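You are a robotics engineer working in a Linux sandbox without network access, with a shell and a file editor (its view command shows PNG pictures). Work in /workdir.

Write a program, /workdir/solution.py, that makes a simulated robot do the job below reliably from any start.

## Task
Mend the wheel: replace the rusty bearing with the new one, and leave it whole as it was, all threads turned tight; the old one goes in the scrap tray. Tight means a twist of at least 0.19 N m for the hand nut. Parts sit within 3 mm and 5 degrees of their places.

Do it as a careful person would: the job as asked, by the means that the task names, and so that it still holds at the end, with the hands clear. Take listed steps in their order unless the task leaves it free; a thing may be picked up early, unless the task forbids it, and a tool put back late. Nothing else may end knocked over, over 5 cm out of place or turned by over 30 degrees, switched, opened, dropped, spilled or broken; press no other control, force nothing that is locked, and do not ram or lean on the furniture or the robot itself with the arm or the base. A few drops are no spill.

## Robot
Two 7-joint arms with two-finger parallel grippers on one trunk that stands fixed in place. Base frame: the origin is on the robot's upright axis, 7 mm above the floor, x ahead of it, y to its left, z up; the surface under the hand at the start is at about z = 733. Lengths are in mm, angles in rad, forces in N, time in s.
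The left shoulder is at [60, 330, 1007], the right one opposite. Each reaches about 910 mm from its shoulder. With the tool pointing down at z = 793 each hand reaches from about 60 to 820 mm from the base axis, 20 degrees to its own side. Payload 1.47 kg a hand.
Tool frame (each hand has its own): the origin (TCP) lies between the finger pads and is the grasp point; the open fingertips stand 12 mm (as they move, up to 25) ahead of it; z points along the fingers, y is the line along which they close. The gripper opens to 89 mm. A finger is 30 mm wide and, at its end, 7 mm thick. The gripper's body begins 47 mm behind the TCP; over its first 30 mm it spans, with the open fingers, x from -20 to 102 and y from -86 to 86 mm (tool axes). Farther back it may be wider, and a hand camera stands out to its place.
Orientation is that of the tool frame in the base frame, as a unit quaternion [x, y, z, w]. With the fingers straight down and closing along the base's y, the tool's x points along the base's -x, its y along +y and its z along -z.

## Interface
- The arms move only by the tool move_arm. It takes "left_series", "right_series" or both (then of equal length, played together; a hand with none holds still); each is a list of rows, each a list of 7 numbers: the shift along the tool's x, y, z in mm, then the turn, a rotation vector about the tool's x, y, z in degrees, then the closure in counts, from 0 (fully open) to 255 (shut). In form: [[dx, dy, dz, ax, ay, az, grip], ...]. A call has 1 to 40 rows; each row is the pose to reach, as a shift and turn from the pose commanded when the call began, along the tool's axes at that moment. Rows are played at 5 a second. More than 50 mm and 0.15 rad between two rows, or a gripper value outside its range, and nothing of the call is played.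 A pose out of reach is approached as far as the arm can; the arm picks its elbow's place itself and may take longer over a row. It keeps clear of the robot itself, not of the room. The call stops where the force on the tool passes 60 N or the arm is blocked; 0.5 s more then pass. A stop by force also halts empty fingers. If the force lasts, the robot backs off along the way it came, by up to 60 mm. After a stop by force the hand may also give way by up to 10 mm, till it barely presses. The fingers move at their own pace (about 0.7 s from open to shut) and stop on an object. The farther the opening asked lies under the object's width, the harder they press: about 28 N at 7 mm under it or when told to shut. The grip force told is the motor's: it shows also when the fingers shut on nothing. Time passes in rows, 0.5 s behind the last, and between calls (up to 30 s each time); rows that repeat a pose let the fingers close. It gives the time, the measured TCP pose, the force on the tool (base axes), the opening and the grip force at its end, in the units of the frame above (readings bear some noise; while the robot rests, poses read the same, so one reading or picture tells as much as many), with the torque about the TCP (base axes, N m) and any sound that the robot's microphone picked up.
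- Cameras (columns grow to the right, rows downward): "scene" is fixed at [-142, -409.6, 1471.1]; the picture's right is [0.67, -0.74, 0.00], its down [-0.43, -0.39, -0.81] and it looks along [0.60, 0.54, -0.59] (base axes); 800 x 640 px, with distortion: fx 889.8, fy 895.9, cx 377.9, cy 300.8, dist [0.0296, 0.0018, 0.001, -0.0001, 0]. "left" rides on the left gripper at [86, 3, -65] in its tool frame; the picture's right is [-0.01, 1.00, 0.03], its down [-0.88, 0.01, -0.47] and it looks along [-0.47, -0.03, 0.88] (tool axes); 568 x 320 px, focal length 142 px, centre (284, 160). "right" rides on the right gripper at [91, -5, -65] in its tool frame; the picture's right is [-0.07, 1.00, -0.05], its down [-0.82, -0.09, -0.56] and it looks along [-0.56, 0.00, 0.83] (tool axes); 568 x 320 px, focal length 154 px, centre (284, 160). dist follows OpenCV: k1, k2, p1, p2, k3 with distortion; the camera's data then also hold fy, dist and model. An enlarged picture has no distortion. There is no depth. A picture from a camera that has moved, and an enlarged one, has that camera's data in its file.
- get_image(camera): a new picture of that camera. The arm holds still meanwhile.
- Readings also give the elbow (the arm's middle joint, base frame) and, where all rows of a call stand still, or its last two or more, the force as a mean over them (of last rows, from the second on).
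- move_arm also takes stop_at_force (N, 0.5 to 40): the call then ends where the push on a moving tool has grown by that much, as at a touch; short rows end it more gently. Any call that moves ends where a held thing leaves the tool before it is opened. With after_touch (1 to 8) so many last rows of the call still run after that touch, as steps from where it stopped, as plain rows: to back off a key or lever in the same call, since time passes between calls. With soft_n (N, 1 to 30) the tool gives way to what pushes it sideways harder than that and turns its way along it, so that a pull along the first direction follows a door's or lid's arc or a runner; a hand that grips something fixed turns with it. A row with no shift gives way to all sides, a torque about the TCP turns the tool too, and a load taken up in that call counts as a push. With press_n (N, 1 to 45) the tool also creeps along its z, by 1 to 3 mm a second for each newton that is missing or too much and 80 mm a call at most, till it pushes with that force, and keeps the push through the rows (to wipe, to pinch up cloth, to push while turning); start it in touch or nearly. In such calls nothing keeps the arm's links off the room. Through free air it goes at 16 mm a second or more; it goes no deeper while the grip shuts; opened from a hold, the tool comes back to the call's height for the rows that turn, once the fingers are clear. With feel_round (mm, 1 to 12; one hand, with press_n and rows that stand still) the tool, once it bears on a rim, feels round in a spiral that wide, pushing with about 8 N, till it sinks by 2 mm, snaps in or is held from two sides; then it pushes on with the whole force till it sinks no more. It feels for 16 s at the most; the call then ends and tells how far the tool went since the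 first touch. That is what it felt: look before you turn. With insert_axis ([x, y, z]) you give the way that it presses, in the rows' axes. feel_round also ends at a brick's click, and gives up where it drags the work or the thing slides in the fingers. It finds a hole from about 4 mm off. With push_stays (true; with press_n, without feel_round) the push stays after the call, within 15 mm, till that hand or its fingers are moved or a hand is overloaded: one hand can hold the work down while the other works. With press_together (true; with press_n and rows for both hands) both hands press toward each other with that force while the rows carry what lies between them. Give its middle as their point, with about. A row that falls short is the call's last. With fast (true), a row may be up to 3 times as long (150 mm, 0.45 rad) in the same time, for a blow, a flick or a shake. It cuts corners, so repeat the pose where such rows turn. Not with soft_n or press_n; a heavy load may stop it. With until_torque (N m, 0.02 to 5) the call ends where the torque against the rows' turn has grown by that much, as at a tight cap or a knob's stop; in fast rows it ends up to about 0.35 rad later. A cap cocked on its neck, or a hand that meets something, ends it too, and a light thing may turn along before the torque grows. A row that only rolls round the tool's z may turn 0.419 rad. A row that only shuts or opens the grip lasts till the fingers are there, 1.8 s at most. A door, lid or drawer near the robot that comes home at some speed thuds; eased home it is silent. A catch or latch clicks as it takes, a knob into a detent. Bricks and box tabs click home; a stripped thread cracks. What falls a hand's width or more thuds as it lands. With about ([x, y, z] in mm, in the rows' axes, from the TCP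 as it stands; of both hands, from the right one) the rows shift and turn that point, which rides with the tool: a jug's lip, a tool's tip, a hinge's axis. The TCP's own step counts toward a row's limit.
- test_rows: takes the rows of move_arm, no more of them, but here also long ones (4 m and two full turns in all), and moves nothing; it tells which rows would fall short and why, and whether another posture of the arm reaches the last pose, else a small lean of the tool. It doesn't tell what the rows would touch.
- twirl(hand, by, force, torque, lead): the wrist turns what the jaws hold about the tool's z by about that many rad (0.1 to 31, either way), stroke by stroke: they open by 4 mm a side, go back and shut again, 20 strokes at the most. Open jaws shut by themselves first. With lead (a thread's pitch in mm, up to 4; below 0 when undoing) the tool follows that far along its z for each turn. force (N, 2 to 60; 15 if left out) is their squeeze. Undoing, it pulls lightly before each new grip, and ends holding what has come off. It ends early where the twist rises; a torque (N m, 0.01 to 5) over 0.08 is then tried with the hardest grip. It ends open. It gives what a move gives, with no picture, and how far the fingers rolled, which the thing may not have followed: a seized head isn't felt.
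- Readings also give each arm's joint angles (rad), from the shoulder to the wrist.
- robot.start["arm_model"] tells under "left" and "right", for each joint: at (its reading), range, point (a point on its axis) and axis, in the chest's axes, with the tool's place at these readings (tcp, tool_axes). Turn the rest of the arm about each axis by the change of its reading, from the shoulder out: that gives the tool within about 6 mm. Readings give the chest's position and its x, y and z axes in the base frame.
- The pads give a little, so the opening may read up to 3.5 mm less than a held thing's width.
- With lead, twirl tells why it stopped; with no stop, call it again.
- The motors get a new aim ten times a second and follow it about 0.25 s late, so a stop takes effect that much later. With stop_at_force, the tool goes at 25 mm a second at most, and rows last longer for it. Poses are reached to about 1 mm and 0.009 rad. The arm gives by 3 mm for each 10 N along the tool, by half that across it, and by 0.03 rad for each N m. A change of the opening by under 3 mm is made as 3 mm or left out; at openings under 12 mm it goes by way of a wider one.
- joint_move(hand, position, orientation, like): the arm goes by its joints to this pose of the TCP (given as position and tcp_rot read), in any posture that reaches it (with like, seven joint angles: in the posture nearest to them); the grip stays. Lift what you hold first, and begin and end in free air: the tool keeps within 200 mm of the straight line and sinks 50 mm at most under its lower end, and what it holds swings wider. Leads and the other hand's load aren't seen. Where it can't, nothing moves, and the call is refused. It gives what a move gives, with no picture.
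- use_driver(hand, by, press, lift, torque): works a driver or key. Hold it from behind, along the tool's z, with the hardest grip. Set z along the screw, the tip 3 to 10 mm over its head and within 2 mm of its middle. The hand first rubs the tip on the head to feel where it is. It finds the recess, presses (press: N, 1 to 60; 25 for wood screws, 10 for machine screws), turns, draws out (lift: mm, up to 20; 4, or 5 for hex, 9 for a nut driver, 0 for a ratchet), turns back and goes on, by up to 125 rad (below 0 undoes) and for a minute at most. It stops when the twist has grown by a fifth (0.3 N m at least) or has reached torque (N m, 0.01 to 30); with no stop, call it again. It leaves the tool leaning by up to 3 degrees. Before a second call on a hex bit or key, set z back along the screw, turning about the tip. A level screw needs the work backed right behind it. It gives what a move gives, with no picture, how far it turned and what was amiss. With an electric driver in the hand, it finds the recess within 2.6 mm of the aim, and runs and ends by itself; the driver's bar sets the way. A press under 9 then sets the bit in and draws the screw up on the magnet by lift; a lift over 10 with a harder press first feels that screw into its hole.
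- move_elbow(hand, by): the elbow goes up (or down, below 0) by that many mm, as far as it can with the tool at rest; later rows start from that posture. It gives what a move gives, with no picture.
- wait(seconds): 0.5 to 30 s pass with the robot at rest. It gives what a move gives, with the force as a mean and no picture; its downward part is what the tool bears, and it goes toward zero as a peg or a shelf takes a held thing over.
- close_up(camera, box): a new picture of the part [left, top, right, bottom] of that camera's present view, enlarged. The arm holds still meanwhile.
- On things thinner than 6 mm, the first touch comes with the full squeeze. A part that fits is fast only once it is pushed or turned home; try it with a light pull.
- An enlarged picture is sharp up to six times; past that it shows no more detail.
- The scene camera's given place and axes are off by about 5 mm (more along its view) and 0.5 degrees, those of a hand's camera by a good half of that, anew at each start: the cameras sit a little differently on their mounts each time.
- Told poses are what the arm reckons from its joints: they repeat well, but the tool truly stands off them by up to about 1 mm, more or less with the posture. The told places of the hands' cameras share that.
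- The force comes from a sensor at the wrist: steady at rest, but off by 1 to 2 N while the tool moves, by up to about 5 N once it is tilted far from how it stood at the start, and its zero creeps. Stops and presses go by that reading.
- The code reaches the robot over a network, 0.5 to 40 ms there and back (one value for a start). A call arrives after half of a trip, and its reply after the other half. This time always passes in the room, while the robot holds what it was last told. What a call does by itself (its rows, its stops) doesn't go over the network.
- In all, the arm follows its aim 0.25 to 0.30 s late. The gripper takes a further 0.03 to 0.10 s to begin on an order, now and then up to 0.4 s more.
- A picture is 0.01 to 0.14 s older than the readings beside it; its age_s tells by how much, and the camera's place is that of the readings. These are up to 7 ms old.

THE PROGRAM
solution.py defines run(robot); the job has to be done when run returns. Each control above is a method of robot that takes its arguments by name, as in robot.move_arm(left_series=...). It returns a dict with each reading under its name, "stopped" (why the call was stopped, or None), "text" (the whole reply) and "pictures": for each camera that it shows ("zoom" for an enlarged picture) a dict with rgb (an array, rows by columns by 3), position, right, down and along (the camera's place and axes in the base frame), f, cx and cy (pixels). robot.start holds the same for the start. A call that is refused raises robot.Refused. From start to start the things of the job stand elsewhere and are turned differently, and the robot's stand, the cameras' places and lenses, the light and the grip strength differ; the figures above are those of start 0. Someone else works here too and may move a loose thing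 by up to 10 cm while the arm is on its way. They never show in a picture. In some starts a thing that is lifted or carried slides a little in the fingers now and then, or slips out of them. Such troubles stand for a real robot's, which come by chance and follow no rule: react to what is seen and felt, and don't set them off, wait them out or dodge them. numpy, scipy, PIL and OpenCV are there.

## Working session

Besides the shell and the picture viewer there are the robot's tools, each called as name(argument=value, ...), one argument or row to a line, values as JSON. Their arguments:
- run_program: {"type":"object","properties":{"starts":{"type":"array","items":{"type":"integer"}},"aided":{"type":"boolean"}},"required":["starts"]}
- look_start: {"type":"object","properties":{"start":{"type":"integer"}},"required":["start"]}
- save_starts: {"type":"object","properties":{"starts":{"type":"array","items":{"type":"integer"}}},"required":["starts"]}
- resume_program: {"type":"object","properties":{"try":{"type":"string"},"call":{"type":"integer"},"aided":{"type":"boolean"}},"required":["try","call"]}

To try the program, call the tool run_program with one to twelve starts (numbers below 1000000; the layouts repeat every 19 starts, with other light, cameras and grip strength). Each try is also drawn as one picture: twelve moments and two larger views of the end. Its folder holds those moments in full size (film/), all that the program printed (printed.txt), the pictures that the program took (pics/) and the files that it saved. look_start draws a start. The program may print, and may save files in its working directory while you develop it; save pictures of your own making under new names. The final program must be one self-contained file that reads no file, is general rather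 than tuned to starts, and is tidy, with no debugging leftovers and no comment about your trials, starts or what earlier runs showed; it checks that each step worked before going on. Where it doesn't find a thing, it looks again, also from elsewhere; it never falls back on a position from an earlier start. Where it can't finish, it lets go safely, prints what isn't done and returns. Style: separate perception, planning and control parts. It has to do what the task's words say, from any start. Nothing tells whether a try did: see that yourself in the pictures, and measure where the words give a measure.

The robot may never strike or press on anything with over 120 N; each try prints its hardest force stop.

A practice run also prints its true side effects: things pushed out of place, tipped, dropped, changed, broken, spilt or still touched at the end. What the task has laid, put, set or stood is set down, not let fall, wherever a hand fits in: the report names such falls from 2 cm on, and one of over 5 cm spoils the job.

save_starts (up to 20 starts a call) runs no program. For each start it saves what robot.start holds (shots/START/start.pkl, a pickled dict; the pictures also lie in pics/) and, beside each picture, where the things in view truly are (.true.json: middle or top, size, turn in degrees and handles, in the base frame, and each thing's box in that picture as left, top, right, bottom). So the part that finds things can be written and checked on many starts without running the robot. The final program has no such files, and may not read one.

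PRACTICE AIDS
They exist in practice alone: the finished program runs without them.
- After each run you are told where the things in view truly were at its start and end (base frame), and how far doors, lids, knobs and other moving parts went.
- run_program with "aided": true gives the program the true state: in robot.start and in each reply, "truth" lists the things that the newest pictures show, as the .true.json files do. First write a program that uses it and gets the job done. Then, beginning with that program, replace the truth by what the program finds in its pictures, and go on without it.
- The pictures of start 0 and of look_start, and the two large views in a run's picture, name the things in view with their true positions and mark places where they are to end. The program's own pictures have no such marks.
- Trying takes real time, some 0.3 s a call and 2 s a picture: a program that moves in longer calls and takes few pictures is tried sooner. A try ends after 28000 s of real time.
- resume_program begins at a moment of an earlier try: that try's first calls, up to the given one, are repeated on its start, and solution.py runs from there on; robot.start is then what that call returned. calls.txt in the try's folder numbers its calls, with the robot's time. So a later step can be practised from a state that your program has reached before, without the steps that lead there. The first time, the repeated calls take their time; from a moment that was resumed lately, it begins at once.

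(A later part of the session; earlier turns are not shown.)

View /workdir/pics/b.png

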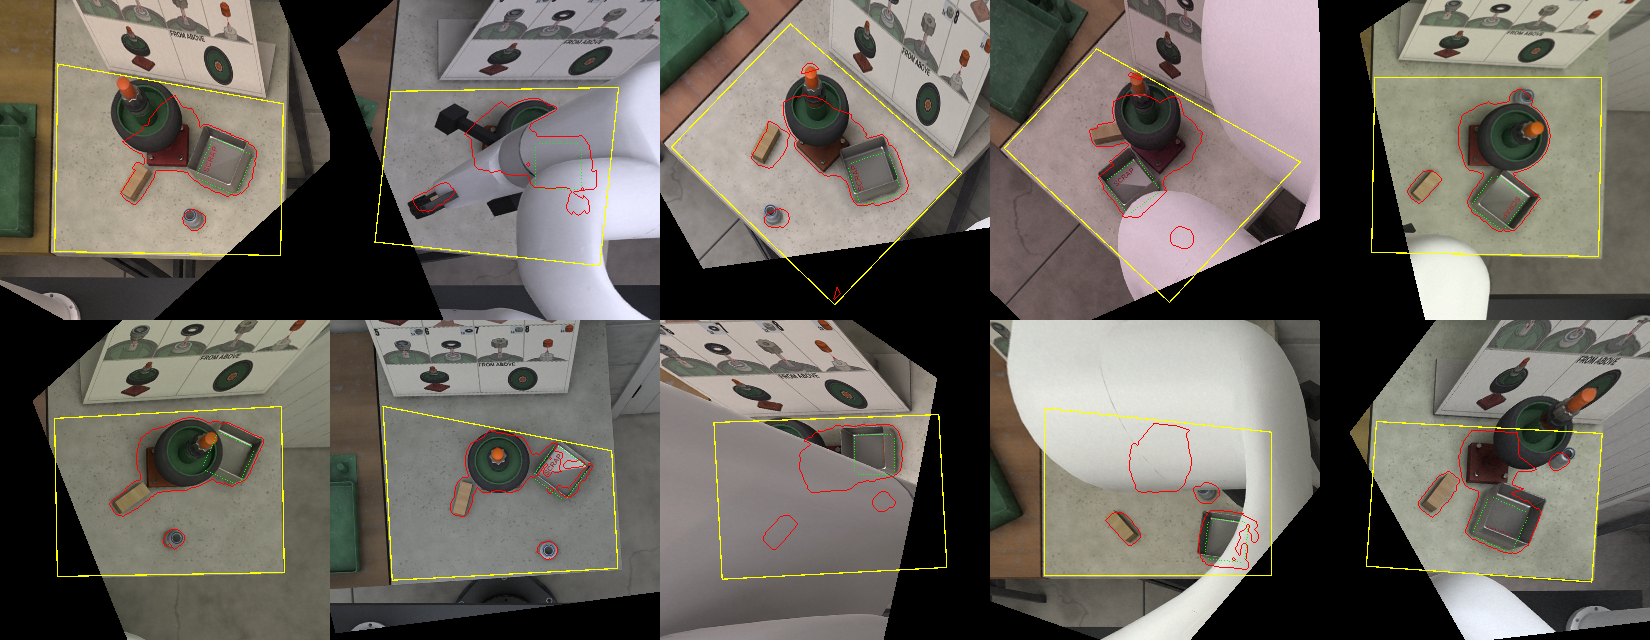

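```bash
cd /workdir && ls && ls src dev runs && wc -l src/* && cat src/00_head.py src/10_shapes.py
```

```text
dev
pics
runs
shots
solution.py
src
start0
tools_list.py
dev:
base.py
calib.py
e1.py
e2.py
e3.py
e4.py
e5.py
e6.py
e7.py
e8.py
fing.py
lib.py
mont.py
prof.py
shim.py
t1.py
t2.py
t3.py
x.npy

runs:
002_start13
003_start5
004_start5
005_start5
006_start5
007_start5
008_start5
009_start0
009_start1
009_start10
009_start13
009_start2
009_start3
009_start4
009_start6
009_start8
009_start9

src:
00_head.py
10_shapes.py
11_view.py
12_bench.py
20_planning.py
30_control.py
   71 src/00_head.py
  147 src/10_shapes.py
  251 src/11_view.py
  157 src/12_bench.py
   69 src/20_planning.py
  125 src/30_control.py
  820 total
"""Mend the cart wheel: take the axle's stack apart, swap the rusty bearing, build it up again.

Lengths are in mm and angles in degrees. The file has four parts: perception (pictures to
poses), planning (grips, free places and paths), control (arm motion) and the job itself.
"""
import itertools
from dataclasses import dataclass, replace

import cv2
import numpy as np
from scipy import ndimage
from scipy.optimize import least_squares
from scipy.spatial.transform import Rotation

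UP = np.array([0.0, 0.0, 1.0])
FULL_OPENING = 88.8


class Trouble(Exception):
    """A step did not work."""


def unit(v):
    return v / (np.linalg.norm(v, axis=-1, keepdims=True) + 1e-12)


def wrap(angle, period=360.0):
    return (angle + period / 2) % period - period / 2


def turn(vector):
    """Rotation matrix of a rotation vector."""
    return Rotation.from_rotvec(np.asarray(vector, float), degrees=True).as_matrix()


def bearing_of(v):
    return float(np.degrees(np.arctan2(v[1], v[0])))


def tip_reach(opening):
    """How far the fingertips stand ahead of the TCP at this opening."""
    return float(np.interp(opening, [0, 19, 30, 40, 50.7, 60.7, 74.7, 88.8],
                           [24.5, 25, 24.8, 24, 22.6, 20.6, 17.1, 12]))


@dataclass(frozen=True)
class Frame:
    """A rigid pose: origin p, and axes as the columns of R."""
    p: np.ndarray
    R: np.ndarray

    def __matmul__(self, other):
        return Frame(self.p + self.R @ other.p, self.R @ other.R)

    def inverse(self):
        return Frame(-self.R.T @ self.p, self.R.T)

    def outer(self, points):
        return np.asarray(points, float) @ self.R.T + self.p

    def inner(self, points):
        return (np.asarray(points, float) - self.p) @ self.R

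    def shifted(self, by):
        return Frame(self.p + by, self.R)


def upright(x, y, z):
    return Frame(np.array([x, y, z], float), np.eye(3))


# ======================================================================================
# Perception: what the parts look like
# ======================================================================================

class Shape:
    """A turned part about its z axis, at its drawn size, with its foot at z = 0.

    sections are its closed (r, z) outlines. creases are the circles (r, z) that show as edges;
    a third number makes a circle wavy. rounds show only where the view grazes them. walls
    (r, z from, z to) show as straight outlines.
    """
    GRAIN = 0.25
    LOBES = 8
    STEPS = np.cumsum(np.linspace(0.4, 3.0, 90))

    def __init__(self, sections, creases, rounds=(), walls=()):
        self.sections = [np.array(section, float) for section in sections]
        self.creases = [(*crease, 0.0)[:3] for crease in creases]
        self.rounds, self.walls = list(rounds), list(walls)
        self.radius, self.height = np.vstack(self.sections).max(axis=0)
        solid = np.zeros((int(self.height / self.GRAIN) + 6, int(self.radius / self.GRAIN) + 4), np.uint8)
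        for section in self.sections:
            cv2.fillPoly(solid, [np.round(section / self.GRAIN + [0, 2]).astype(np.int32)], 1)
        self.solid = cv2.erode(solid, np.ones((5, 5), np.uint8)) > 0

    def moved(self, foot, flipped=False):
        """The same part with its lower end at another height, perhaps upside down."""
        def at(z):
            return foot + (self.height - z if flipped else z)
        return Shape([[(r, at(z)) for r, z in section] for section in self.sections],
                     [(r, at(z), wave) for r, z, wave in self.creases],
                     [(r, at(z)) for r, z in self.rounds],
                     [(r, at(a), at(b)) for r, a, b in self.walls])

    @staticmethod
    def joined(shown, screens=()):
        """Parts on one axis as one shape. screens hide edges but show none of their own."""
        return Shape([section for shape in (*shown, *screens) for section in shape.sections],
                     [crease for shape in shown for crease in shape.creases if not crease[2]],
                     [circle for shape in shown for circle in shape.rounds],
                     [wall for shape in shown for wall in shape.walls])

    def _meets(self, points, directions, steps):
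        q = points[:, None] + directions[:, None] * steps[:, None]
        rows = np.clip(q[..., 2] / self.GRAIN + 2.5, 0, self.solid.shape[0] - 1).astype(int)
        cols = np.minimum(np.hypot(q[..., 0], q[..., 1]) / self.GRAIN + 0.5, self.solid.shape[1] - 1)
        return self.solid[rows, cols.astype(int)].any(axis=1)

    def shows(self, points, eye):
        return ~self._meets(points, unit(eye - points), self.STEPS)

    @classmethod
    def circle(cls, r, z, wave=0.0):
        count = 96 if wave else int(np.clip(3 * r, 28, 110))
        a = np.linspace(0, 2 * np.pi, count, endpoint=False) + np.array([[0.0], [1e-3]])
        radius = r + wave * np.cos(cls.LOBES * a)
        points = np.stack([radius * np.cos(a), radius * np.sin(a), np.full_like(a, z)], axis=-1)
        return points[0], unit(points[1] - points[0])

    def outline(self, eye):
        """Points on the edges that show from eye, and the edges' directions there."""
        pieces = [self.circle(*crease) for crease in self.creases]
        for r, z in self.rounds:
            points, along = self.circle(r, z)
            grazed = ~self._meets(points, unit(points - eye), self.STEPS[:18])
            pieces.append((points[grazed], along[grazed]))
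        away = np.hypot(eye[0], eye[1])
        for r, low, high in self.walls:
            if away > r + 1:
                z = np.linspace(low, high, int(abs(high - low) / 2) + 3)[1:-1]
                for side in (-1, 1):
                    a = np.arctan2(eye[1], eye[0]) + side * np.arccos(r / away)
                    pieces.append(([r * np.cos(a), r * np.sin(a), 0] + z[:, None] * UP, np.tile(UP, (len(z), 1))))
        points, along = (np.vstack(column) for column in zip(*pieces))
        shown = self.shows(points, eye)
        return points[shown], along[shown]

    def skin(self, eye):
        """Points on the first section's surface that show from eye."""
        section = self.sections[0]
        rings = [a + (b - a) * t for a, b in zip(section, np.roll(section, -1, axis=0))
                 for t in np.linspace(0, 1, int(np.linalg.norm(b - a) / 2.5) + 2)[1:-1]]
        points = np.vstack([self.circle(r, z)[0][::3] for r, z in rings])
        return points[self.shows(points, eye)]


class Wires:
    """A shape that is given by straight edges alone."""

    def __init__(self, segments, spacing):
        ends = np.array(segments, float)
        runs = [np.linspace(a, b, max(3, int(np.linalg.norm(b - a) / spacing))) for a, b in ends]
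        self.points = np.vstack(runs)
        self.along = np.vstack([np.tile(unit(run[-1] - run[0]), (len(run), 1)) for run in runs])

    def outline(self, eye):
        return self.points, self.along


BEARING = Shape([[(11.3, 0), (21.2, 0), (22, 0.8), (22, 9), (17.4, 9), (17.4, 17.8), (15.4, 20), (11.3, 20),
                  (10.4, 18.9), (10.4, 1.2)]],
                creases=[(12.7, 0), (16.3, 0), (10.4, 1.2), (21.9, 0.8), (21.9, 9), (17.4, 17.8), (15.1, 20),
                         (12.5, 20), (10.4, 18.9)],
                walls=[(22, 0.8, 9), (17.4, 9, 17.8)])
SPACER = Shape([[(11.3, 0), (14, 0.4), (14, 29.2), (11.3, 29.6), (10.5, 28), (10.5, 1.6)]],
               creases=[(13.9, 0.6), (11.3, 0), (13.9, 29), (11.3, 29.6)], walls=[(14, 0.6, 29)])
WHEEL = Shape([[(19.7, 0), (24.8, 0), (24.8, 23), (53.7, 23), (53.7, 13.5), (57, 12.7), (68, 11.5), (74.4, 18),
                (75, 26), (74.4, 34), (68, 40.5), (57, 39.3), (53.7, 38.5), (53.7, 29), (24.8, 29), (24.8, 52),
                (19.7, 52), (17.8, 49.9), (17.8, 2.1)]],
              creases=[(57, 39.3), (53.7, 38.2), (17.8, 49.9), (24.6, 52), (57, 12.7), (53.7, 13.8), (17.8, 2.1),
                       (24.6, 0)],
              rounds=[(74.4, 34), (74.4, 18)])
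WASHER = Shape([[(10.8, 0), (25.9, 0), (25.9, 4), (10.8, 4)]],
               creases=[], rounds=[(25.8, 0.2), (25.8, 3.8), (10.8, 0.2), (10.8, 3.8)])
NUT = Shape([[(6.9, 0), (17, 0), (17, 13), (6.9, 13)]],
            creases=[(6.9, 0.3), (6.9, 12.7), (18, 0.7, 1.65), (18, 12.3, 1.65)])
CAP = Shape([[(5, 0), (13, 0), (13, 16), (9, 18.3), (5, 19.5), (0, 20), (0, 15), (5, 15)]],
            creases=[(13, 0.7), (12.85, 15.9), (5, 0.5)], rounds=[(9, 18.3), (5, 19.5)], walls=[(13, 0.7, 16)])
AXLE = Shape([[(0, 0), (15, 0), (15, 45), (10, 45), (10, 114), (6, 117.7), (6, 124), (4.7, 125.4), (4.7, 144.3),
               (3.4, 146), (0, 146)]],
             creases=[(9.9, 113.9), (4.7, 144.3)], walls=[(10, 45, 114), (4.7, 126, 144)])
FINGERS = Wires([[(x0, side * y0, z0), (x1, side * y1, z1)] for side in (-1, 1) for (x0, y0, z0), (x1, y1, z1) in [
    ((15, 47.2, 10.8), (15, 50.8, 10.8)), ((11, 44.4, 11.2), (-11, 44.4, 11.2)),
    ((-14.9, 44.4, 6), (-14.9, 44.4, -20)), ((15, 51.75, 9), (15, 51.75, -2))]], spacing=0.5)
TRAY = Wires([np.array([(0.5, -0.4, 0), (0.5, 0.4, 0)]) @ turn([0, 0, a]) for a in (0, 90, 180, 270)], spacing=0.06)
TRAY_HEIGHT, TRAY_FLOOR = 30.0, 4.0


@dataclass(frozen=True)
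class Seat:
    """A place in the stack: the part's shape, its foot's height over the bench, which way up it sits."""
    name: str
    shape: Shape
    foot: float
    flipped: bool = False

    @property
    def mounted(self):
        return self.shape.moved(self.foot, self.flipped)


SEATS = {seat.name: seat for seat in (
    Seat("lower bearing", BEARING, 45), Seat("spacer", SPACER, 65), Seat("wheel", WHEEL, 54),
    Seat("upper bearing", BEARING, 95, True), Seat("washer", WASHER, 115), Seat("nut", NUT, 119.5),
    Seat("cap", CAP, 133))}
```

```bash
cd /workdir && cat src/11_view.py src/12_bench.py
```

```text
# ======================================================================================
# Perception: pictures, and fitting shapes to them
# ======================================================================================

class View:
    """A picture with its camera. mount is the camera's true pose in its told one.

    hand is the tool frame and the opening of the gripper that the camera rides on.
    """

    def __init__(self, picture, mount=upright(0, 0, 0), hand=None):
        axes = np.column_stack([picture[key] for key in ("right", "down", "along")])
        self.told = Frame(np.asarray(picture["position"], float), axes)
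        self.frame = self.told @ mount
        self.focal = np.array([picture["f"], picture.get("fy", picture["f"])], float)
        self.centre = np.array([picture["cx"], picture["cy"]]) - 0.5
        self.bend = np.asarray(picture.get("dist", (0.0, 0.0)), float)[:2]
        self.rgb = np.asarray(picture["rgb"], np.float32)
        self.size = np.array(self.rgb.shape[1::-1])
        self.lab = cv2.cvtColor(self.rgb / 255, cv2.COLOR_RGB2Lab)
        self.smooth = cv2.GaussianBlur(self.lab, (0, 0), 0.9)
        self.hand = hand
        self._fields = {}

    def project(self, points):
        q = self.frame.inner(points)
        flat = q[..., :2] / np.maximum(q[..., 2:], 1.0)
        if self.bend.any():
            r2 = np.minimum((flat ** 2).sum(axis=-1, keepdims=True), 1.0)
            flat = flat * (1 + self.bend[0] * r2 + self.bend[1] * r2 ** 2)
        return flat * self.focal + self.centre

    def pixels_per_mm(self, point):
        return self.focal[0] / max(self.frame.inner(point)[2], 20.0)

    def frames(self, pixels):
        return ((pixels > 1) & (pixels < self.size - 2)).all(axis=-1)

    def sees(self, points):
        """Which points lie in the picture and not behind the camera's own gripper."""
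        seen = self.frames(self.project(points))
        if self.hand:
            tool, opening = self.hand
            half, tip = opening / 2, tip_reach(opening)
            eye = tool.inner(self.frame.p)
            rays = tool.inner(points) - eye + 1e-9
            for box in ([(-17, half, tip - 50), (17, half + 11, tip + 1)],
                        [(-17, -half - 11, tip - 50), (17, -half, tip + 1)],
                        [(-22, -half - 45, -120), (22, half + 45, tip - 42)]):
                ends = np.stack([(np.array(corner) - eye) / rays for corner in box])
                enter, leave = ends.min(axis=0).max(axis=-1), ends.max(axis=0).min(axis=-1)
                seen = seen & ~((enter < leave) & (enter > 0) & (enter < 1))
        return seen

    @staticmethod
    def sample(image, pixels):
        grid = np.clip(pixels, -9, 9999).astype(np.float32).reshape(-1, pixels.shape[-2], 2)
        values = cv2.remap(image, grid, None, cv2.INTER_LINEAR, borderMode=cv2.BORDER_REPLICATE)
        return values.reshape(pixels.shape[:-1] + image.shape[2:])

    def colours(self, points):
        return self.sample(self.rgb, self.project(points))

    def edge_field(self, blur):
        """Each pixel's edge direction as a doubled angle, weak and strong edges counting alike."""
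        blur = round(max(blur, 0.7), 1)
        if blur not in self._fields:
            lab = cv2.GaussianBlur(self.lab, (0, 0), blur)
            gx, gy = (cv2.Sobel(lab, cv2.CV_32F, *order) * (blur / 8) for order in ((1, 0), (0, 1)))
            xx, yy, xy = (gx * gx).sum(axis=-1), (gy * gy).sum(axis=-1), (gx * gy).sum(axis=-1)
            self._fields[blur] = np.dstack([xx - yy, 2 * xy]) / (xx + yy + 1.0)[..., None]
        return self._fields[blur]

    def normals(self, points, along):
        t = unit(self.project(points + 0.1 * along) - self.project(points))
        return np.stack([t[..., 1], -t[..., 0]], axis=-1)

    def agreement(self, points, along, shifts, blur):
        """How well the picture's edges run along these edges, for each of their shifts (-1 to 1)."""
        if len(points) < 12:
            return np.zeros(len(shifts))
        field = self.edge_field(blur * self.pixels_per_mm(points.mean(axis=0)))
        n = self.normals(points, along)
        doubled = np.stack([n[:, 0] ** 2 - n[:, 1] ** 2, 2 * n[:, 0] * n[:, 1]], axis=-1)
        scores = []
        for batch in np.array_split(shifts, len(shifts) // 2000 + 1):
            pixels = self.project(points + batch[:, None])
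            scores.append(((self.sample(field, pixels) * doubled).sum(axis=-1) * self.frames(pixels)).mean(axis=1))
        return np.concatenate(scores)


class Match:
    """A shape's edge points, each paired with the picture's edge that lies within reach mm across it."""

    def __init__(self, view, points, along, reach):
        self.view, self.points = view, points
        self.pixels_per_mm = view.pixels_per_mm(points.mean(axis=0))
        self.normals = view.normals(points, along)
        span = max(2.0, reach * self.pixels_per_mm)
        steps = np.linspace(-span, span, 2 * int(2 * span) + 1)
        n = self.normals[:, None]
        line = view.project(points)[:, None] + n * steps[:, None]
        across, beside = (np.linalg.norm(view.sample(view.smooth, line + d) - view.sample(view.smooth, line - d), axis=-1)
                          for d in (n, n[..., ::-1] * [1, -1]))
        peaks = np.zeros(across.shape, bool)
        peaks[:, 1:-1] = (across[:, 1:-1] >= across[:, :-2]) & (across[:, 1:-1] > across[:, 2:])
        strength = np.maximum(across - beside, 0) * peaks
        best = np.arange(len(points)), (np.sqrt(strength) * np.exp(-(steps / span) ** 2)).argmax(axis=1)
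        self.pixels, self.weights = line[best], strength[best] ** 2 / (strength[best] ** 2 + 9.0)

    @staticmethod
    def all_in(views, guess, reach):
        edges = [(view, *guess.edges(view)) for view in views]
        return [Match(view, points, along, reach) for view, points, along in edges if len(points) >= 12]

    def misfit(self, points):
        return self.weights * ((self.view.project(points) - self.pixels) * self.normals).sum(axis=1) / self.pixels_per_mm


@dataclass(frozen=True)
class Sighting:
    """A shape at a pose and size, and how well pictures bear that out."""
    shape: object
    frame: Frame
    scale: float
    score: float = 0.0

    @property
    def axis(self):
        return self.frame.R[:, 2]

    @property
    def middle(self):
        return self.frame.p + self.axis * self.shape.height * self.scale / 2

    def edges(self, view):
        points, along = self.shape.outline(self.frame.inner(view.frame.p) / self.scale)
        points, along = self.frame.outer(points * self.scale), along @ self.frame.R.T
        seen = view.frames(view.project(points)) if self.shape is FINGERS else view.sees(points)
        return points[seen], along[seen]

    def colour(self, view):
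        points = self.frame.outer(self.shape.skin(self.frame.inner(view.frame.p) / self.scale) * self.scale)
        points = points[view.sees(points)]
        return np.median(view.colours(points), axis=0) if len(points) else np.ones(3)

    def turned(self, vector):
        """The same, turned about its middle."""
        R = turn(vector)
        return replace(self, frame=Frame(self.middle + R @ (self.frame.p - self.middle), R @ self.frame.R))


def lattice(axes, reach, step):
    """Shifts on a grid along the given axes, up to reach either way."""
    ticks = np.arange(-int(reach / step), int(reach / step) + 1) * step
    return np.array(list(itertools.product(ticks, repeat=len(axes)))) @ np.array(axes, float)


def scan(views, guesses, shifts, blur):
    """Each guess at its best shift, the best first."""
    found = []
    for guess in guesses:
        scores = np.mean([view.agreement(*guess.edges(view), shifts, blur) for view in views], axis=0)
        found.append(replace(guess, frame=guess.frame.shifted(shifts[scores.argmax()]), score=float(scores.max())))
    return sorted(found, key=lambda sighting: -sighting.score)


def scored(views, guess):
    scores = [view.agreement(*guess.edges(view), np.zeros((1, 3)), 0.4)[0] for view in views]
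    return replace(guess, score=float(np.mean(scores)))


def refine(views, guess, shifts=(), turns=(), resize=False, reaches=(1.8, 1.2, 0.8, 0.6)):
    """Pull a guess onto the pictures' edges; it may shift along and turn about the given axes."""
    shifts, turns = np.reshape(shifts, (-1, 3)), np.reshape(turns, (-1, 3))
    a, b = len(shifts), len(shifts) + len(turns)
    for reach in reaches:
        matches = Match.all_in(views, guess, reach)
        if not matches:
            break
        origin = guess.frame.p

        def carry(points, x):
            return origin + x[:a] @ shifts + (1 + x[b:].sum() / 50) * (points - origin) @ turn(x[a:b] @ turns).T

        def misfit(x):
            return np.concatenate([0.03 * x] + [match.misfit(carry(match.points, x)) for match in matches])

        x = least_squares(misfit, np.zeros(b + resize), loss="cauchy", f_scale=reach / 4, max_nfev=15).x
        guess = replace(guess, frame=Frame(carry(origin, x), turn(x[a:b] @ turns) @ guess.frame.R),
                        scale=guess.scale * (1 + x[b:].sum() / 50))
    return scored(views, guess)


def mount_from_fingers(views):
    """The error of a hand camera's told place, from where its own open fingers show."""
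    tool = views[0].hand[0]
    guess = scan(views, [Sighting(FINGERS, tool, 1.0)], lattice(np.eye(3), 9, 1.2), 0.7)[0]
    fingers = refine(views, guess, np.eye(3), reaches=(1.0, 0.7, 0.5))
    if fingers.score < 0.6:
        raise Trouble("the fingers do not show against what is behind them")
    return views[0].told.inverse() @ views[0].frame.shifted(tool.p - fingers.frame.p)


def mount_from_stack(finger_views, stack_views, stack, mount):
    """A hand camera's whole pose error, fitted together with the place and size of the stack."""
    fingers = Sighting(FINGERS, finger_views[0].hand[0], 1.0)

    def remount(x):
        for view in finger_views + stack_views:
            view.frame = view.told @ Frame(x[:3], turn(x[3:6]))
        return replace(stack, frame=upright(x[6], x[7], stack.frame.p[2]), scale=x[8] / 100)

    x = np.array([*mount.p, 0, 0, 0, *stack.frame.p[:2], 100 * stack.scale])
    for reach in (1.8, 1.2, 0.8, 0.6):
        before = remount(x)
        on_fingers, on_stack = Match.all_in(finger_views, fingers, 0.6), Match.all_in(stack_views, before, reach)

        def misfit(x):
            now = remount(x)
            return np.concatenate([0.5 * x[3:6]] + [match.misfit(match.points) for match in on_fingers] + [
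                match.misfit(now.frame.p + (match.points - before.frame.p) * now.scale / before.scale)
                for match in on_stack])

        x = least_squares(misfit, x, loss="soft_l1", f_scale=reach / 6, max_nfev=20).x
    return Frame(x[:3], turn(x[3:6])), scored(stack_views, remount(x))


def stack_shape(names):
    return Shape.joined([AXLE] + [SEATS[name].mounted for name in names])


def spot_wheel(views):
    """A first, rough foot of the axle: a green disc in a dark tyre under an orange cap."""
    feet = np.array(list(itertools.product(range(250, 860, 7), range(-450, 451, 7), (722, 739, 756))), float)
    disc, tyre = Shape.circle(43, 83)[0][::9], Shape.circle(64, 90)[0][::9]
    total = np.zeros(len(feet))
    for view in views:
        rgb = cv2.GaussianBlur(view.rgb, (0, 0), 1.0) / np.median(view.rgb, axis=(0, 1))
        red, green, blue = np.log(rgb + 0.05).transpose(2, 0, 1)
        likeness = [np.clip((green - red) / 0.3, 0, 1), np.clip((-0.3 - np.maximum(red, green)) / 0.3, 0, 1),
                    np.clip((red - blue - 0.4) / 0.6, 0, 1)]
        for batch in np.array_split(np.arange(len(feet)), 4):
            parts = []
            for image, points in zip(likeness, (disc, tyre, np.array([[0, 0, 140.0]]))):
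                pixels = view.project(feet[batch, None] + points)
                parts.append((view.sample(image.astype(np.float32), pixels) * view.frames(pixels)).mean(axis=1))
            total[batch] += parts[0] * parts[1] * (1 + parts[2])
    return feet[total.argmax()]


# ======================================================================================
# Perception: the bench and what lies on it
# ======================================================================================

FLAT = np.eye(3)[:2]


def stands_out(colours, usable, cell):
    """Which cells of a top view differ from the bench's speckled surface."""
    logs = np.log(cv2.GaussianBlur(colours, (0, 0), 2.2 / cell) + 6)
    tones = np.dstack([logs.mean(axis=2), logs[..., 0] - logs[..., 2], logs[..., 1] - logs.mean(axis=2)])
    u, v = np.meshgrid(*(np.linspace(-1, 1, n) for n in usable.shape), indexing="ij")
    terms = np.dstack([np.ones_like(u), u, v, u * u, u * v, v * v])
    limits = np.array([0.24, 0.11, 0.06])
    odd = (np.abs(tones - np.median(tones[usable], axis=0)) / limits).max(axis=2)
    for _ in range(3):
        plain = usable & (odd < 0.6)
        odd = (np.abs(tones - terms @ np.linalg.lstsq(terms[plain], tones[plain], rcond=None)[0]) / limits).max(axis=2)
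    return ndimage.binary_opening((odd > 1) & usable, np.ones((3, 3)))


class Bench:
    """The bench top: its height, its outline as far back as the leaflet, and where it is covered."""
    CELL, SPAN = 2.5, 520.0

    def __init__(self, views, foot):
        self.foot = np.array(foot, float)
        ticks = np.arange(-self.SPAN, self.SPAN + 1, self.CELL)
        self.offsets = np.dstack([*np.meshgrid(ticks, ticks, indexing="ij"), np.zeros((len(ticks),) * 2)])
        self.sides = self._find_sides(views)
        self.covered = None
        self.update(views)

    @property
    def z(self):
        return self.foot[2]

    @property
    def cells(self):
        return self.foot + self.offsets

    def lookup(self, grid, points):
        index = np.clip(np.round((points - self.foot + self.SPAN) / self.CELL), 0, len(grid) - 1).astype(int)
        return grid[index[..., 0], index[..., 1]]

    def depth_inside(self, points):
        return np.min([distance - (points - self.foot) @ normal for normal, distance in self.sides], axis=0)

    def _find_sides(self, views):
        """Left, front, right and leaflet side: straight edges that fall together in all top views."""
        slopes = []
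        for view in views:
            seen = ndimage.binary_erosion(view.sees(self.cells), iterations=4)
            seen &= np.linalg.norm(self.offsets, axis=2) < self.SPAN
            logs = np.log(cv2.GaussianBlur(view.colours(self.cells), (0, 0), 1.2) + 6)
            tones = np.dstack([logs.mean(axis=2), 3 * (logs[..., 1] - logs[..., 2]), 3 * (logs[..., 1] - logs[..., 0])])
            slopes.append((self.offsets[seen][:, :2], np.stack(np.gradient(tones, axis=(0, 1)), axis=-1)[seen]))
        bins = int(self.SPAN / self.CELL) + 1

        def profile(angle):
            normal = turn([0, 0, angle])[:2, 0]
            tangent = normal[::-1] * [1, -1]
            strengths = []
            for offsets, slope in slopes:
                near = (np.abs(offsets @ tangent) < 200) & (offsets @ normal > 90)
                index = (offsets[near] @ normal / self.CELL).astype(int)
                across, along = slope[near] @ normal, slope[near] @ tangent
                steps = across / np.sqrt((across ** 2 + 4 * along ** 2).sum(axis=1, keepdims=True) + 0.012 ** 2)
                count = np.bincount(index, minlength=bins)
                mean = np.linalg.norm([np.bincount(index, step, bins) for step in steps.T], axis=0) / (count + 15)
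                strengths.append(ndimage.maximum_filter1d(mean, 3))
            return np.sort(strengths, axis=0)[-2] + 0.3 * np.mean(strengths, axis=0)

        def side(angle, strength):
            return turn([0, 0, angle])[:, 0], self.CELL * (np.argmax(strength > 0.75 * strength.max()) + 1)

        def frame_strength(back):
            return sum(profile(back + quarter).max() for quarter in (90, 180, 270))

        back = max(np.arange(-60, 61, 3.0), key=frame_strength)
        back = max(back + np.arange(-2, 2.1, 1.0), key=frame_strength)
        back = max((a for a in back + np.array([-90, 0, 90]) if abs(a) < 75), key=lambda a: self._clutter(slopes, a))
        leaflet = max(back + np.arange(-14, 15, 1.0), key=lambda angle: profile(angle)[:int(320 / self.CELL)].max())
        return [side(angle, profile(angle)) for angle in (back + 90, back + 180, back + 270, leaflet)]

    @staticmethod
    def _clutter(slopes, angle):
        """How much print shows beyond the wheel in that direction."""
        normal = turn([0, 0, angle])[:2, 0]
        busy = [np.linalg.norm(slope[(np.abs(offsets @ (normal[::-1] * [1, -1])) < 150) & (offsets @ normal > 170)
                                     & (offsets @ normal < 330), 0], axis=1) > 0.04 for offsets, slope in slopes]
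        return np.concatenate(busy).mean()

    def update(self, views):
        inside = self.depth_inside(self.cells) > 8
        seen = [view.sees(self.cells) & inside for view in views]
        marks = [ndimage.binary_fill_holes(ndimage.binary_dilation(stands_out(view.colours(self.cells), usable, self.CELL),
                                                                   iterations=2)) & usable
                 for view, usable in zip(views, seen)]
        self.covered = inside & (np.sum(marks, axis=0) >= np.minimum(np.sum(seen, axis=0), 2))

    def is_bare(self, view, spot, radius):
        """Whether nothing lies within radius of a spot, as far as this view shows it."""
        count = 2 * int(1.8 * radius / self.CELL) + 1
        cells = spot + lattice(FLAT, 1.8 * radius, self.CELL).reshape(count, count, 3)
        usable = view.sees(cells) & (self.depth_inside(cells) > 8)
        if usable.mean() < 0.2:
            return True
        marks = stands_out(view.colours(cells), usable, self.CELL) & (np.linalg.norm(cells - spot, axis=2) < radius)
        return marks.sum() * self.CELL ** 2 < 120


def spot_tray(views, places):
    """The likeliest poses of the tray's square rim, with its middle at one of the places."""
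    rim = places.mean(axis=0)
    guesses = []
    for size, yaw in itertools.product((101, 109, 117), np.arange(0, 90, 6.0)):
        R = turn([0, 0, yaw])
        points, along = rim + size * TRAY.points @ R.T, TRAY.along @ R.T
        scores = np.mean([view.agreement(points, along, places - rim, 2.2) for view in views], axis=0)
        guesses.append(Sighting(TRAY, Frame(places[scores.argmax()], R), size, float(scores.max())))
    return sorted(guesses, key=lambda guess: -guess.score)


def lettering(view, tray):
    """The share of the tray's floor that shows its red word."""
    floor = tray.frame.outer(lattice(FLAT, 0.42 * tray.scale, 1.0) - (TRAY_HEIGHT - TRAY_FLOOR) * UP)
    red, green, _ = np.log(view.colours(floor) + 10).T
    return float(np.mean((red - green - np.median(red - green) > 0.25) & view.sees(floor)))


def resting_poses(shape, scale, spot, lying=False):
    """The ways in which a part can rest at a spot: on either end, or else on its side."""
    if lying:
        turns = [turn([0, 0, a]) @ turn([0, 90, 0]) for a in range(0, 360, 15)] if shape in (CAP, SPACER, BEARING) else []
        rise = shape.radius
    else:
        turns = [turn([0, 0, a]) for a in (np.arange(0, 45, 7.5) if shape is NUT else [0])]
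        turns += [turn([180, 0, 0])] if shape in (CAP, BEARING) else []
        rise = shape.height / 2
    return [Sighting(shape, Frame(spot + scale * (rise * UP - R[:, 2] * shape.height / 2), R), scale) for R in turns]


def find_resting(view, guesses, reach):
    """The best fit of a part that rests within reach of where the guesses put it."""
    coarse = reach > 12
    found = scan([view], guesses, lattice(FLAT, reach, 2.0 if coarse else 1.0), 1.1 if coarse else 0.7)[:3]
    if coarse:
        found = scan([view], found, lattice(FLAT, 4, 1.0), 0.7)
    return max((refine([view], guess, FLAT, [UP]) for guess in found), key=lambda sighting: sighting.score)


def warmth(colour):
    """High for rust, brass and the orange cap; about zero for steel and black."""
    return float(np.log((colour[0] + 5) / (colour[2] + 5)))
```

```bash
cd /workdir && cat src/20_planning.py src/30_control.py dev/shim.py dev/lib.py dev/e8.py
```

```text
# ======================================================================================
# Planning
# ======================================================================================

@dataclass(frozen=True)
class Pose:
    """A tool pose. heading is the compass direction of the camera's side, and is not wrapped.

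    tilt leans the fingers from straight down toward the heading; roll turns the tool about them.
    """
    p: np.ndarray
    heading: float
    tilt: float = 0.0
    roll: float = 0.0

    @property
    def frame(self):
        R = turn([0, 0, self.heading]) @ turn([0, -self.tilt, 0]) @ np.diag([1.0, -1, -1]) @ turn([0, 0, self.roll])
        return Frame(np.asarray(self.p, float), R)

    @staticmethod
    def of(frame, near=None):
        heading, roll = (near.heading, near.roll) if near else (0.0, 0.0)
        R = frame.R @ turn([0, 0, -roll])
        heading += wrap(bearing_of(R[:, 1]) + 90 - heading)
        return Pose(frame.p, heading, float(np.degrees(np.arctan2(R[2, 0], -R[2, 2]))), roll)

    def shifted(self, by):
        return replace(self, p=self.p + np.asarray(by, float))

    def at_height(self, z):
        return self.shifted((z - self.p[2]) * UP)

    def angle_to(self, other):
        return float(np.hypot(abs(other.heading - self.heading) + abs(other.roll - self.roll), other.tilt - self.tilt))

    def steps_to(self, goal, step, swing):
        count = int(max(np.linalg.norm(goal.p - self.p) / step, self.angle_to(goal) / swing)) + 1
        ends = [np.array([*pose.p, pose.heading, pose.tilt, pose.roll]) for pose in (self, goal)]
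        return [Pose(v[:3], *v[3:]) for v in np.linspace(*ends, count + 1)[1:]]


class Reach:
    """What one arm can reach, from the lengths of its links."""

    def __init__(self, start, name):
        model = start["arm_model"][name]
        joints = np.array(model["point"], float)
        self.shoulder = np.array(start["chest position"]) + joints[0]
        self.length = np.linalg.norm(joints[3] - joints[0]) + np.linalg.norm(joints[4] - joints[3])
        hand, fingers = np.array(model["tcp"]) - joints[4], np.array(model["axis"][6])
        self.hand_length = abs(hand @ fingers)
        self.hand_offset = np.linalg.norm(np.cross(hand, fingers))

    def outward(self, point):
        """The heading at which the wrist's last joint is in the middle of its range."""
        return bearing_of(point - self.shoulder)

    def unwound(self, pose):
        middle = self.outward(pose.p)
        return replace(pose, heading=middle + wrap(pose.heading - middle))

    def spare(self, pose):
        """By how much the arm could stretch farther than this pose needs."""
        fingers = pose.frame.R[:, 2]
        wrist = pose.p - self.hand_length * fingers - self.shoulder
        return self.length - np.hypot(wrist @ fingers, np.linalg.norm(np.cross(wrist, fingers)) - self.hand_offset)


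# ======================================================================================
# Control
# ======================================================================================

class Link:
    """The robot, with its latest readings."""

    def __init__(self, robot):
        self.robot, self.readings = robot, robot.start

    def call(self, name, **arguments):
        reply = getattr(self.robot, name)(**arguments)
        if "left_position" in reply:
            self.readings = reply
        return reply


class Camera:
    def __init__(self, link, name, arm=None):
        self.link, self.name, self.arm = link, name, arm
        self.mount = upright(0, 0, 0)

    def _view(self, picture):
        return View(picture, self.mount, self.arm and (self.arm.tool, self.arm.opening))

    def look(self):
        return self._view(self.link.call("get_image", camera=self.name)["pictures"][self.name])

    def close_up(self, point, radius, wide=None):
        """An enlarged picture of a ball of that radius; the plain one if it is out of view."""
        wide = wide or self.look()
        if not wide.frames(wide.project(point)):
            return wide
        pixels = wide.project(point + radius * unit(lattice(np.eye(3), 1, 1)))
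        low, high = np.maximum(pixels.min(axis=0), 0), np.minimum(pixels.max(axis=0), wide.size)
        half = np.maximum(high - low, wide.size[1] / 6) / 2
        middle = np.clip((low + high) / 2, half, wide.size - half)
        box = [int(round(v)) for v in (*(middle - half), *(middle + half))]
        return self._view(self.link.call("close_up", camera=self.name, box=box)["pictures"]["zoom"])

    def finger_views(self):
        wide = self.look()
        return [self.close_up(self.arm.tool.outer([0, y, -2]), 22, wide) for y in (-46, 46)]


class Arm:
    """One arm. It keeps track of the pose last commanded, from which the robot counts its rows."""
    SHUT = 255.0

    def __init__(self, link, name):
        self.link, self.name = link, name
        self.side = 1 if name == "left" else -1
        self.reach = Reach(link.robot.start, name)
        self.camera = Camera(link, name, self)
        self.aim = self.tool
        self.pose = self.reach.unwound(Pose.of(self.aim))
        self.closure = 0.0

    def _read(self, key):
        return self.link.readings[f"{self.name}_{key}"]

    @property
    def tool(self):
        return Frame(np.array(self._read("position"), float), Rotation.from_quat(self._read("tcp_rot")).as_matrix())

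    @property
    def opening(self):
        return float(self._read("opening"))

    @property
    def force(self):
        return np.array(self.link.readings.get(f"{self.name}_mean force", self._read("ft_force")), float)

    @property
    def moment(self):
        return np.array(self._read("moment"), float)

    def _rows(self, poses):
        relative = [self.aim.inverse() @ pose.frame for pose in poses]
        return [[float(v) for v in (*frame.p, *Rotation.from_matrix(frame.R).as_rotvec(degrees=True), self.closure)]
                for frame in relative]

    def _play(self, rows, **options):
        return self.link.call("move_arm", **{f"{self.name}_series": rows}, **options)["stopped"]

    def _take_measured_pose(self):
        self.aim = self.tool
        self.pose = Pose.of(self.aim, near=self.pose)

    def move(self, *goals, step=45.0, swing=8.0, dwell=0, **options):
        """Go through these poses in straight lines. Returns why it stopped early, or None."""
        poses = []
        for goal in goals:
            poses += (poses[-1] if poses else self.pose).steps_to(goal, step, swing)
        poses += poses[-1:] * dwell
        while poses:
            count = next((i for i, pose in enumerate(poses[:40]) if self.pose.angle_to(pose) > 165), 40)
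            batch, poses = poses[:count], poses[count:]
            stopped = self._play(self._rows(batch), **options)
            if stopped:
                self.pose = min(batch, key=lambda pose: np.linalg.norm(pose.frame.R - self.tool.R))
                self._take_measured_pose()
                return stopped
            self.aim, self.pose = batch[-1].frame, batch[-1]
        return None

    def travel(self, *goals, **options):
        """Move through free air, and make sure of having arrived."""
        stopped = self.move(*goals, **options)
        miss = self.tool.p - self.aim.p
        if stopped or np.linalg.norm(miss) > 6:
            self._take_measured_pose()
            raise Trouble(f"the {self.name} arm did not get there: {stopped}")
        lean = Rotation.from_matrix(self.tool.R @ self.aim.R.T).as_rotvec(degrees=True)
        self.aim = Frame(self.aim.p + 0.4 * miss, turn(0.4 * lean) @ self.aim.R)

    def set_opening(self, opening):
        """The opening that the fingers take with the next move."""
        self.closure = float(np.clip(self.SHUT * (1 - opening / FULL_OPENING), 0, self.SHUT))

    def grip(self, opening):
        self.set_opening(opening)
        self._play([[0.0] * 6 + [self.closure]])



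# ---- dev shim ----
import pickle as _pk, time as _time
np.set_printoptions(precision=2, suppress=True, linewidth=170)
_LOG=open('log.txt','w'); _VIEWS=[]; _N=[0]
def dbg(*a):
    print(f'#{_N[0]}',*a,file=_LOG,flush=True)
_call=Link.call
def _c(self,name,**kw):
    r=_call(self,name,**kw); _N[0]+=1
    if 'left_position' in r:
        for h in ('left','right'):
            if h+'_series' in kw or kw.get('hand')==h or (name=='wait' and r[h+'_finger_force']>5):
                F=Frame(np.array(r[h+'_position']),Rotation.from_quat(r[h+'_tcp_rot']).as_matrix()); P=Pose.of(F)
                extra=[l for l in r['text'].split('\n') if not l.startswith(('left_','right_','chest','t:','left joints','right joints'))]
                dbg(f"   {name[:5]} {h[0]} t={r['t']} p={F.p} h={P.heading:.1f} tl={P.tilt:.1f} F={r[h+'_ft_force']} Mz={r[h+'_moment'][2]} o={r[h+'_opening']} q7={r[h+'_joint angles'][6]}",
                    {k:v for k,v in kw.items() if not k.endswith('series')} or '', [e[:110] for e in extra] or '')
    return r
Link.call=_c
_view=Camera._view
def _v(self,picture):
    v=_view(self,picture); v.n=_N[0]
    _VIEWS.append((_N[0],self.name,{k:x for k,x in picture.items() if k!='rgb'},(self.mount.p,self.mount.R),v.hand and (v.hand[0].p,v.hand[0].R,v.hand[1])))
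    return v
Camera._view=_v
_run=run
def run(robot):
    t=_time.time(); c=_time.process_time()
    try: _run(robot)
    finally:
        _pk.dump(_VIEWS,open('views.pkl','wb')); dbg('real',_time.time()-t,'cpu',_time.process_time()-c)
import glob,pickle,re,json,os,sys,time
for f in sorted(glob.glob('/workdir/src/[0-2]*.py')): exec(compile(open(f).read(),f,'exec'))
np.set_printoptions(precision=2,suppress=True,linewidth=170)
class Run:
    def __init__(s,name):
        s.d=f'/workdir/runs/{name}/'; s.meta=pickle.load(open(s.d+'views.pkl','rb'))
        fs=[f for f in sorted(glob.glob(s.d+'pics/*.json'),key=lambda f:int(os.path.basename(f).split('_')[0])) if 'true' not in f and not os.path.basename(f).startswith('000')]
        s.files={}; j=0
        for m in s.meta:
            while True:
                c=json.load(open(fs[j])); j+=1
                if np.allclose(c['position'],m[2]['position']) and c['f']==m[2]['f'] and c['cx']==m[2]['cx']: break
            s.files[m[0]]=fs[j-1][:-5]+'.png'
        s.by={m[0]:m for m in s.meta}
    def view(s,n):
        n,cam,pic,off,hand=s.by[n]
        v=View(dict(pic,rgb=cv2.imread(s.files[n])[:,:,::-1]),Frame(*off) if isinstance(off,tuple) else upright(*off),hand and (Frame(hand[0],hand[1]),hand[2])); v.cam=cam; v.n=n; return v
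def draw(v,*ss,h=320,label=''):
    im=np.ascontiguousarray(v.rgb[:,:,::-1]).astype(np.uint8)
    for s,col in zip(ss,[(0,255,0),(0,0,255),(255,0,255),(255,255,0)]*9):
        if s is None: continue
        for u in v.project(s.edges(v)[0]): cv2.circle(im,tuple((u*4).round().astype(int)),3,col,-1,cv2.LINE_AA,2)
    im=cv2.resize(im,(int(im.shape[1]*h/im.shape[0]),h),interpolation=cv2.INTER_AREA)
    cv2.putText(im,f"{getattr(v,'n','')} {label}",(3,14),0,0.5,(0,255,255),1); return im
def mont(ims,cols,out='/workdir/pics/b.png'):
    H=max(i.shape[0] for i in ims); ims=[np.pad(i,((0,H-i.shape[0]),(0,0),(0,0))) for i in ims]
    rows=[np.hstack(ims[i:i+cols]) for i in range(0,len(ims),cols)]; W=max(r.shape[1] for r in rows)
    cv2.imwrite(out,np.vstack([np.pad(r,((0,0),(0,W-r.shape[1]),(0,0))) for r in rows]))
def run(robot):
    link=Link(robot); arms=[Arm(link,'left'),Arm(link,'right')]; scene=Camera(link,'scene')
    views=[scene.look()]+[a.camera.look() for a in arms]
    foot=spot_wheel(views)
    for a in arms:
        p=np.array([foot[0]-130,foot[1]+a.side*200,foot[2]+300])
        a.travel(Pose(p,a.reach.outward(p),40))
        a.camera.mount=mount_from_fingers(a.camera.finger_views())
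    cams=[a.camera for a in arms]+[scene]
    W=[c.look() for c in cams]
    far=[c.close_up(foot+90*UP,100,w) for c,w in zip(cams,W)]
```

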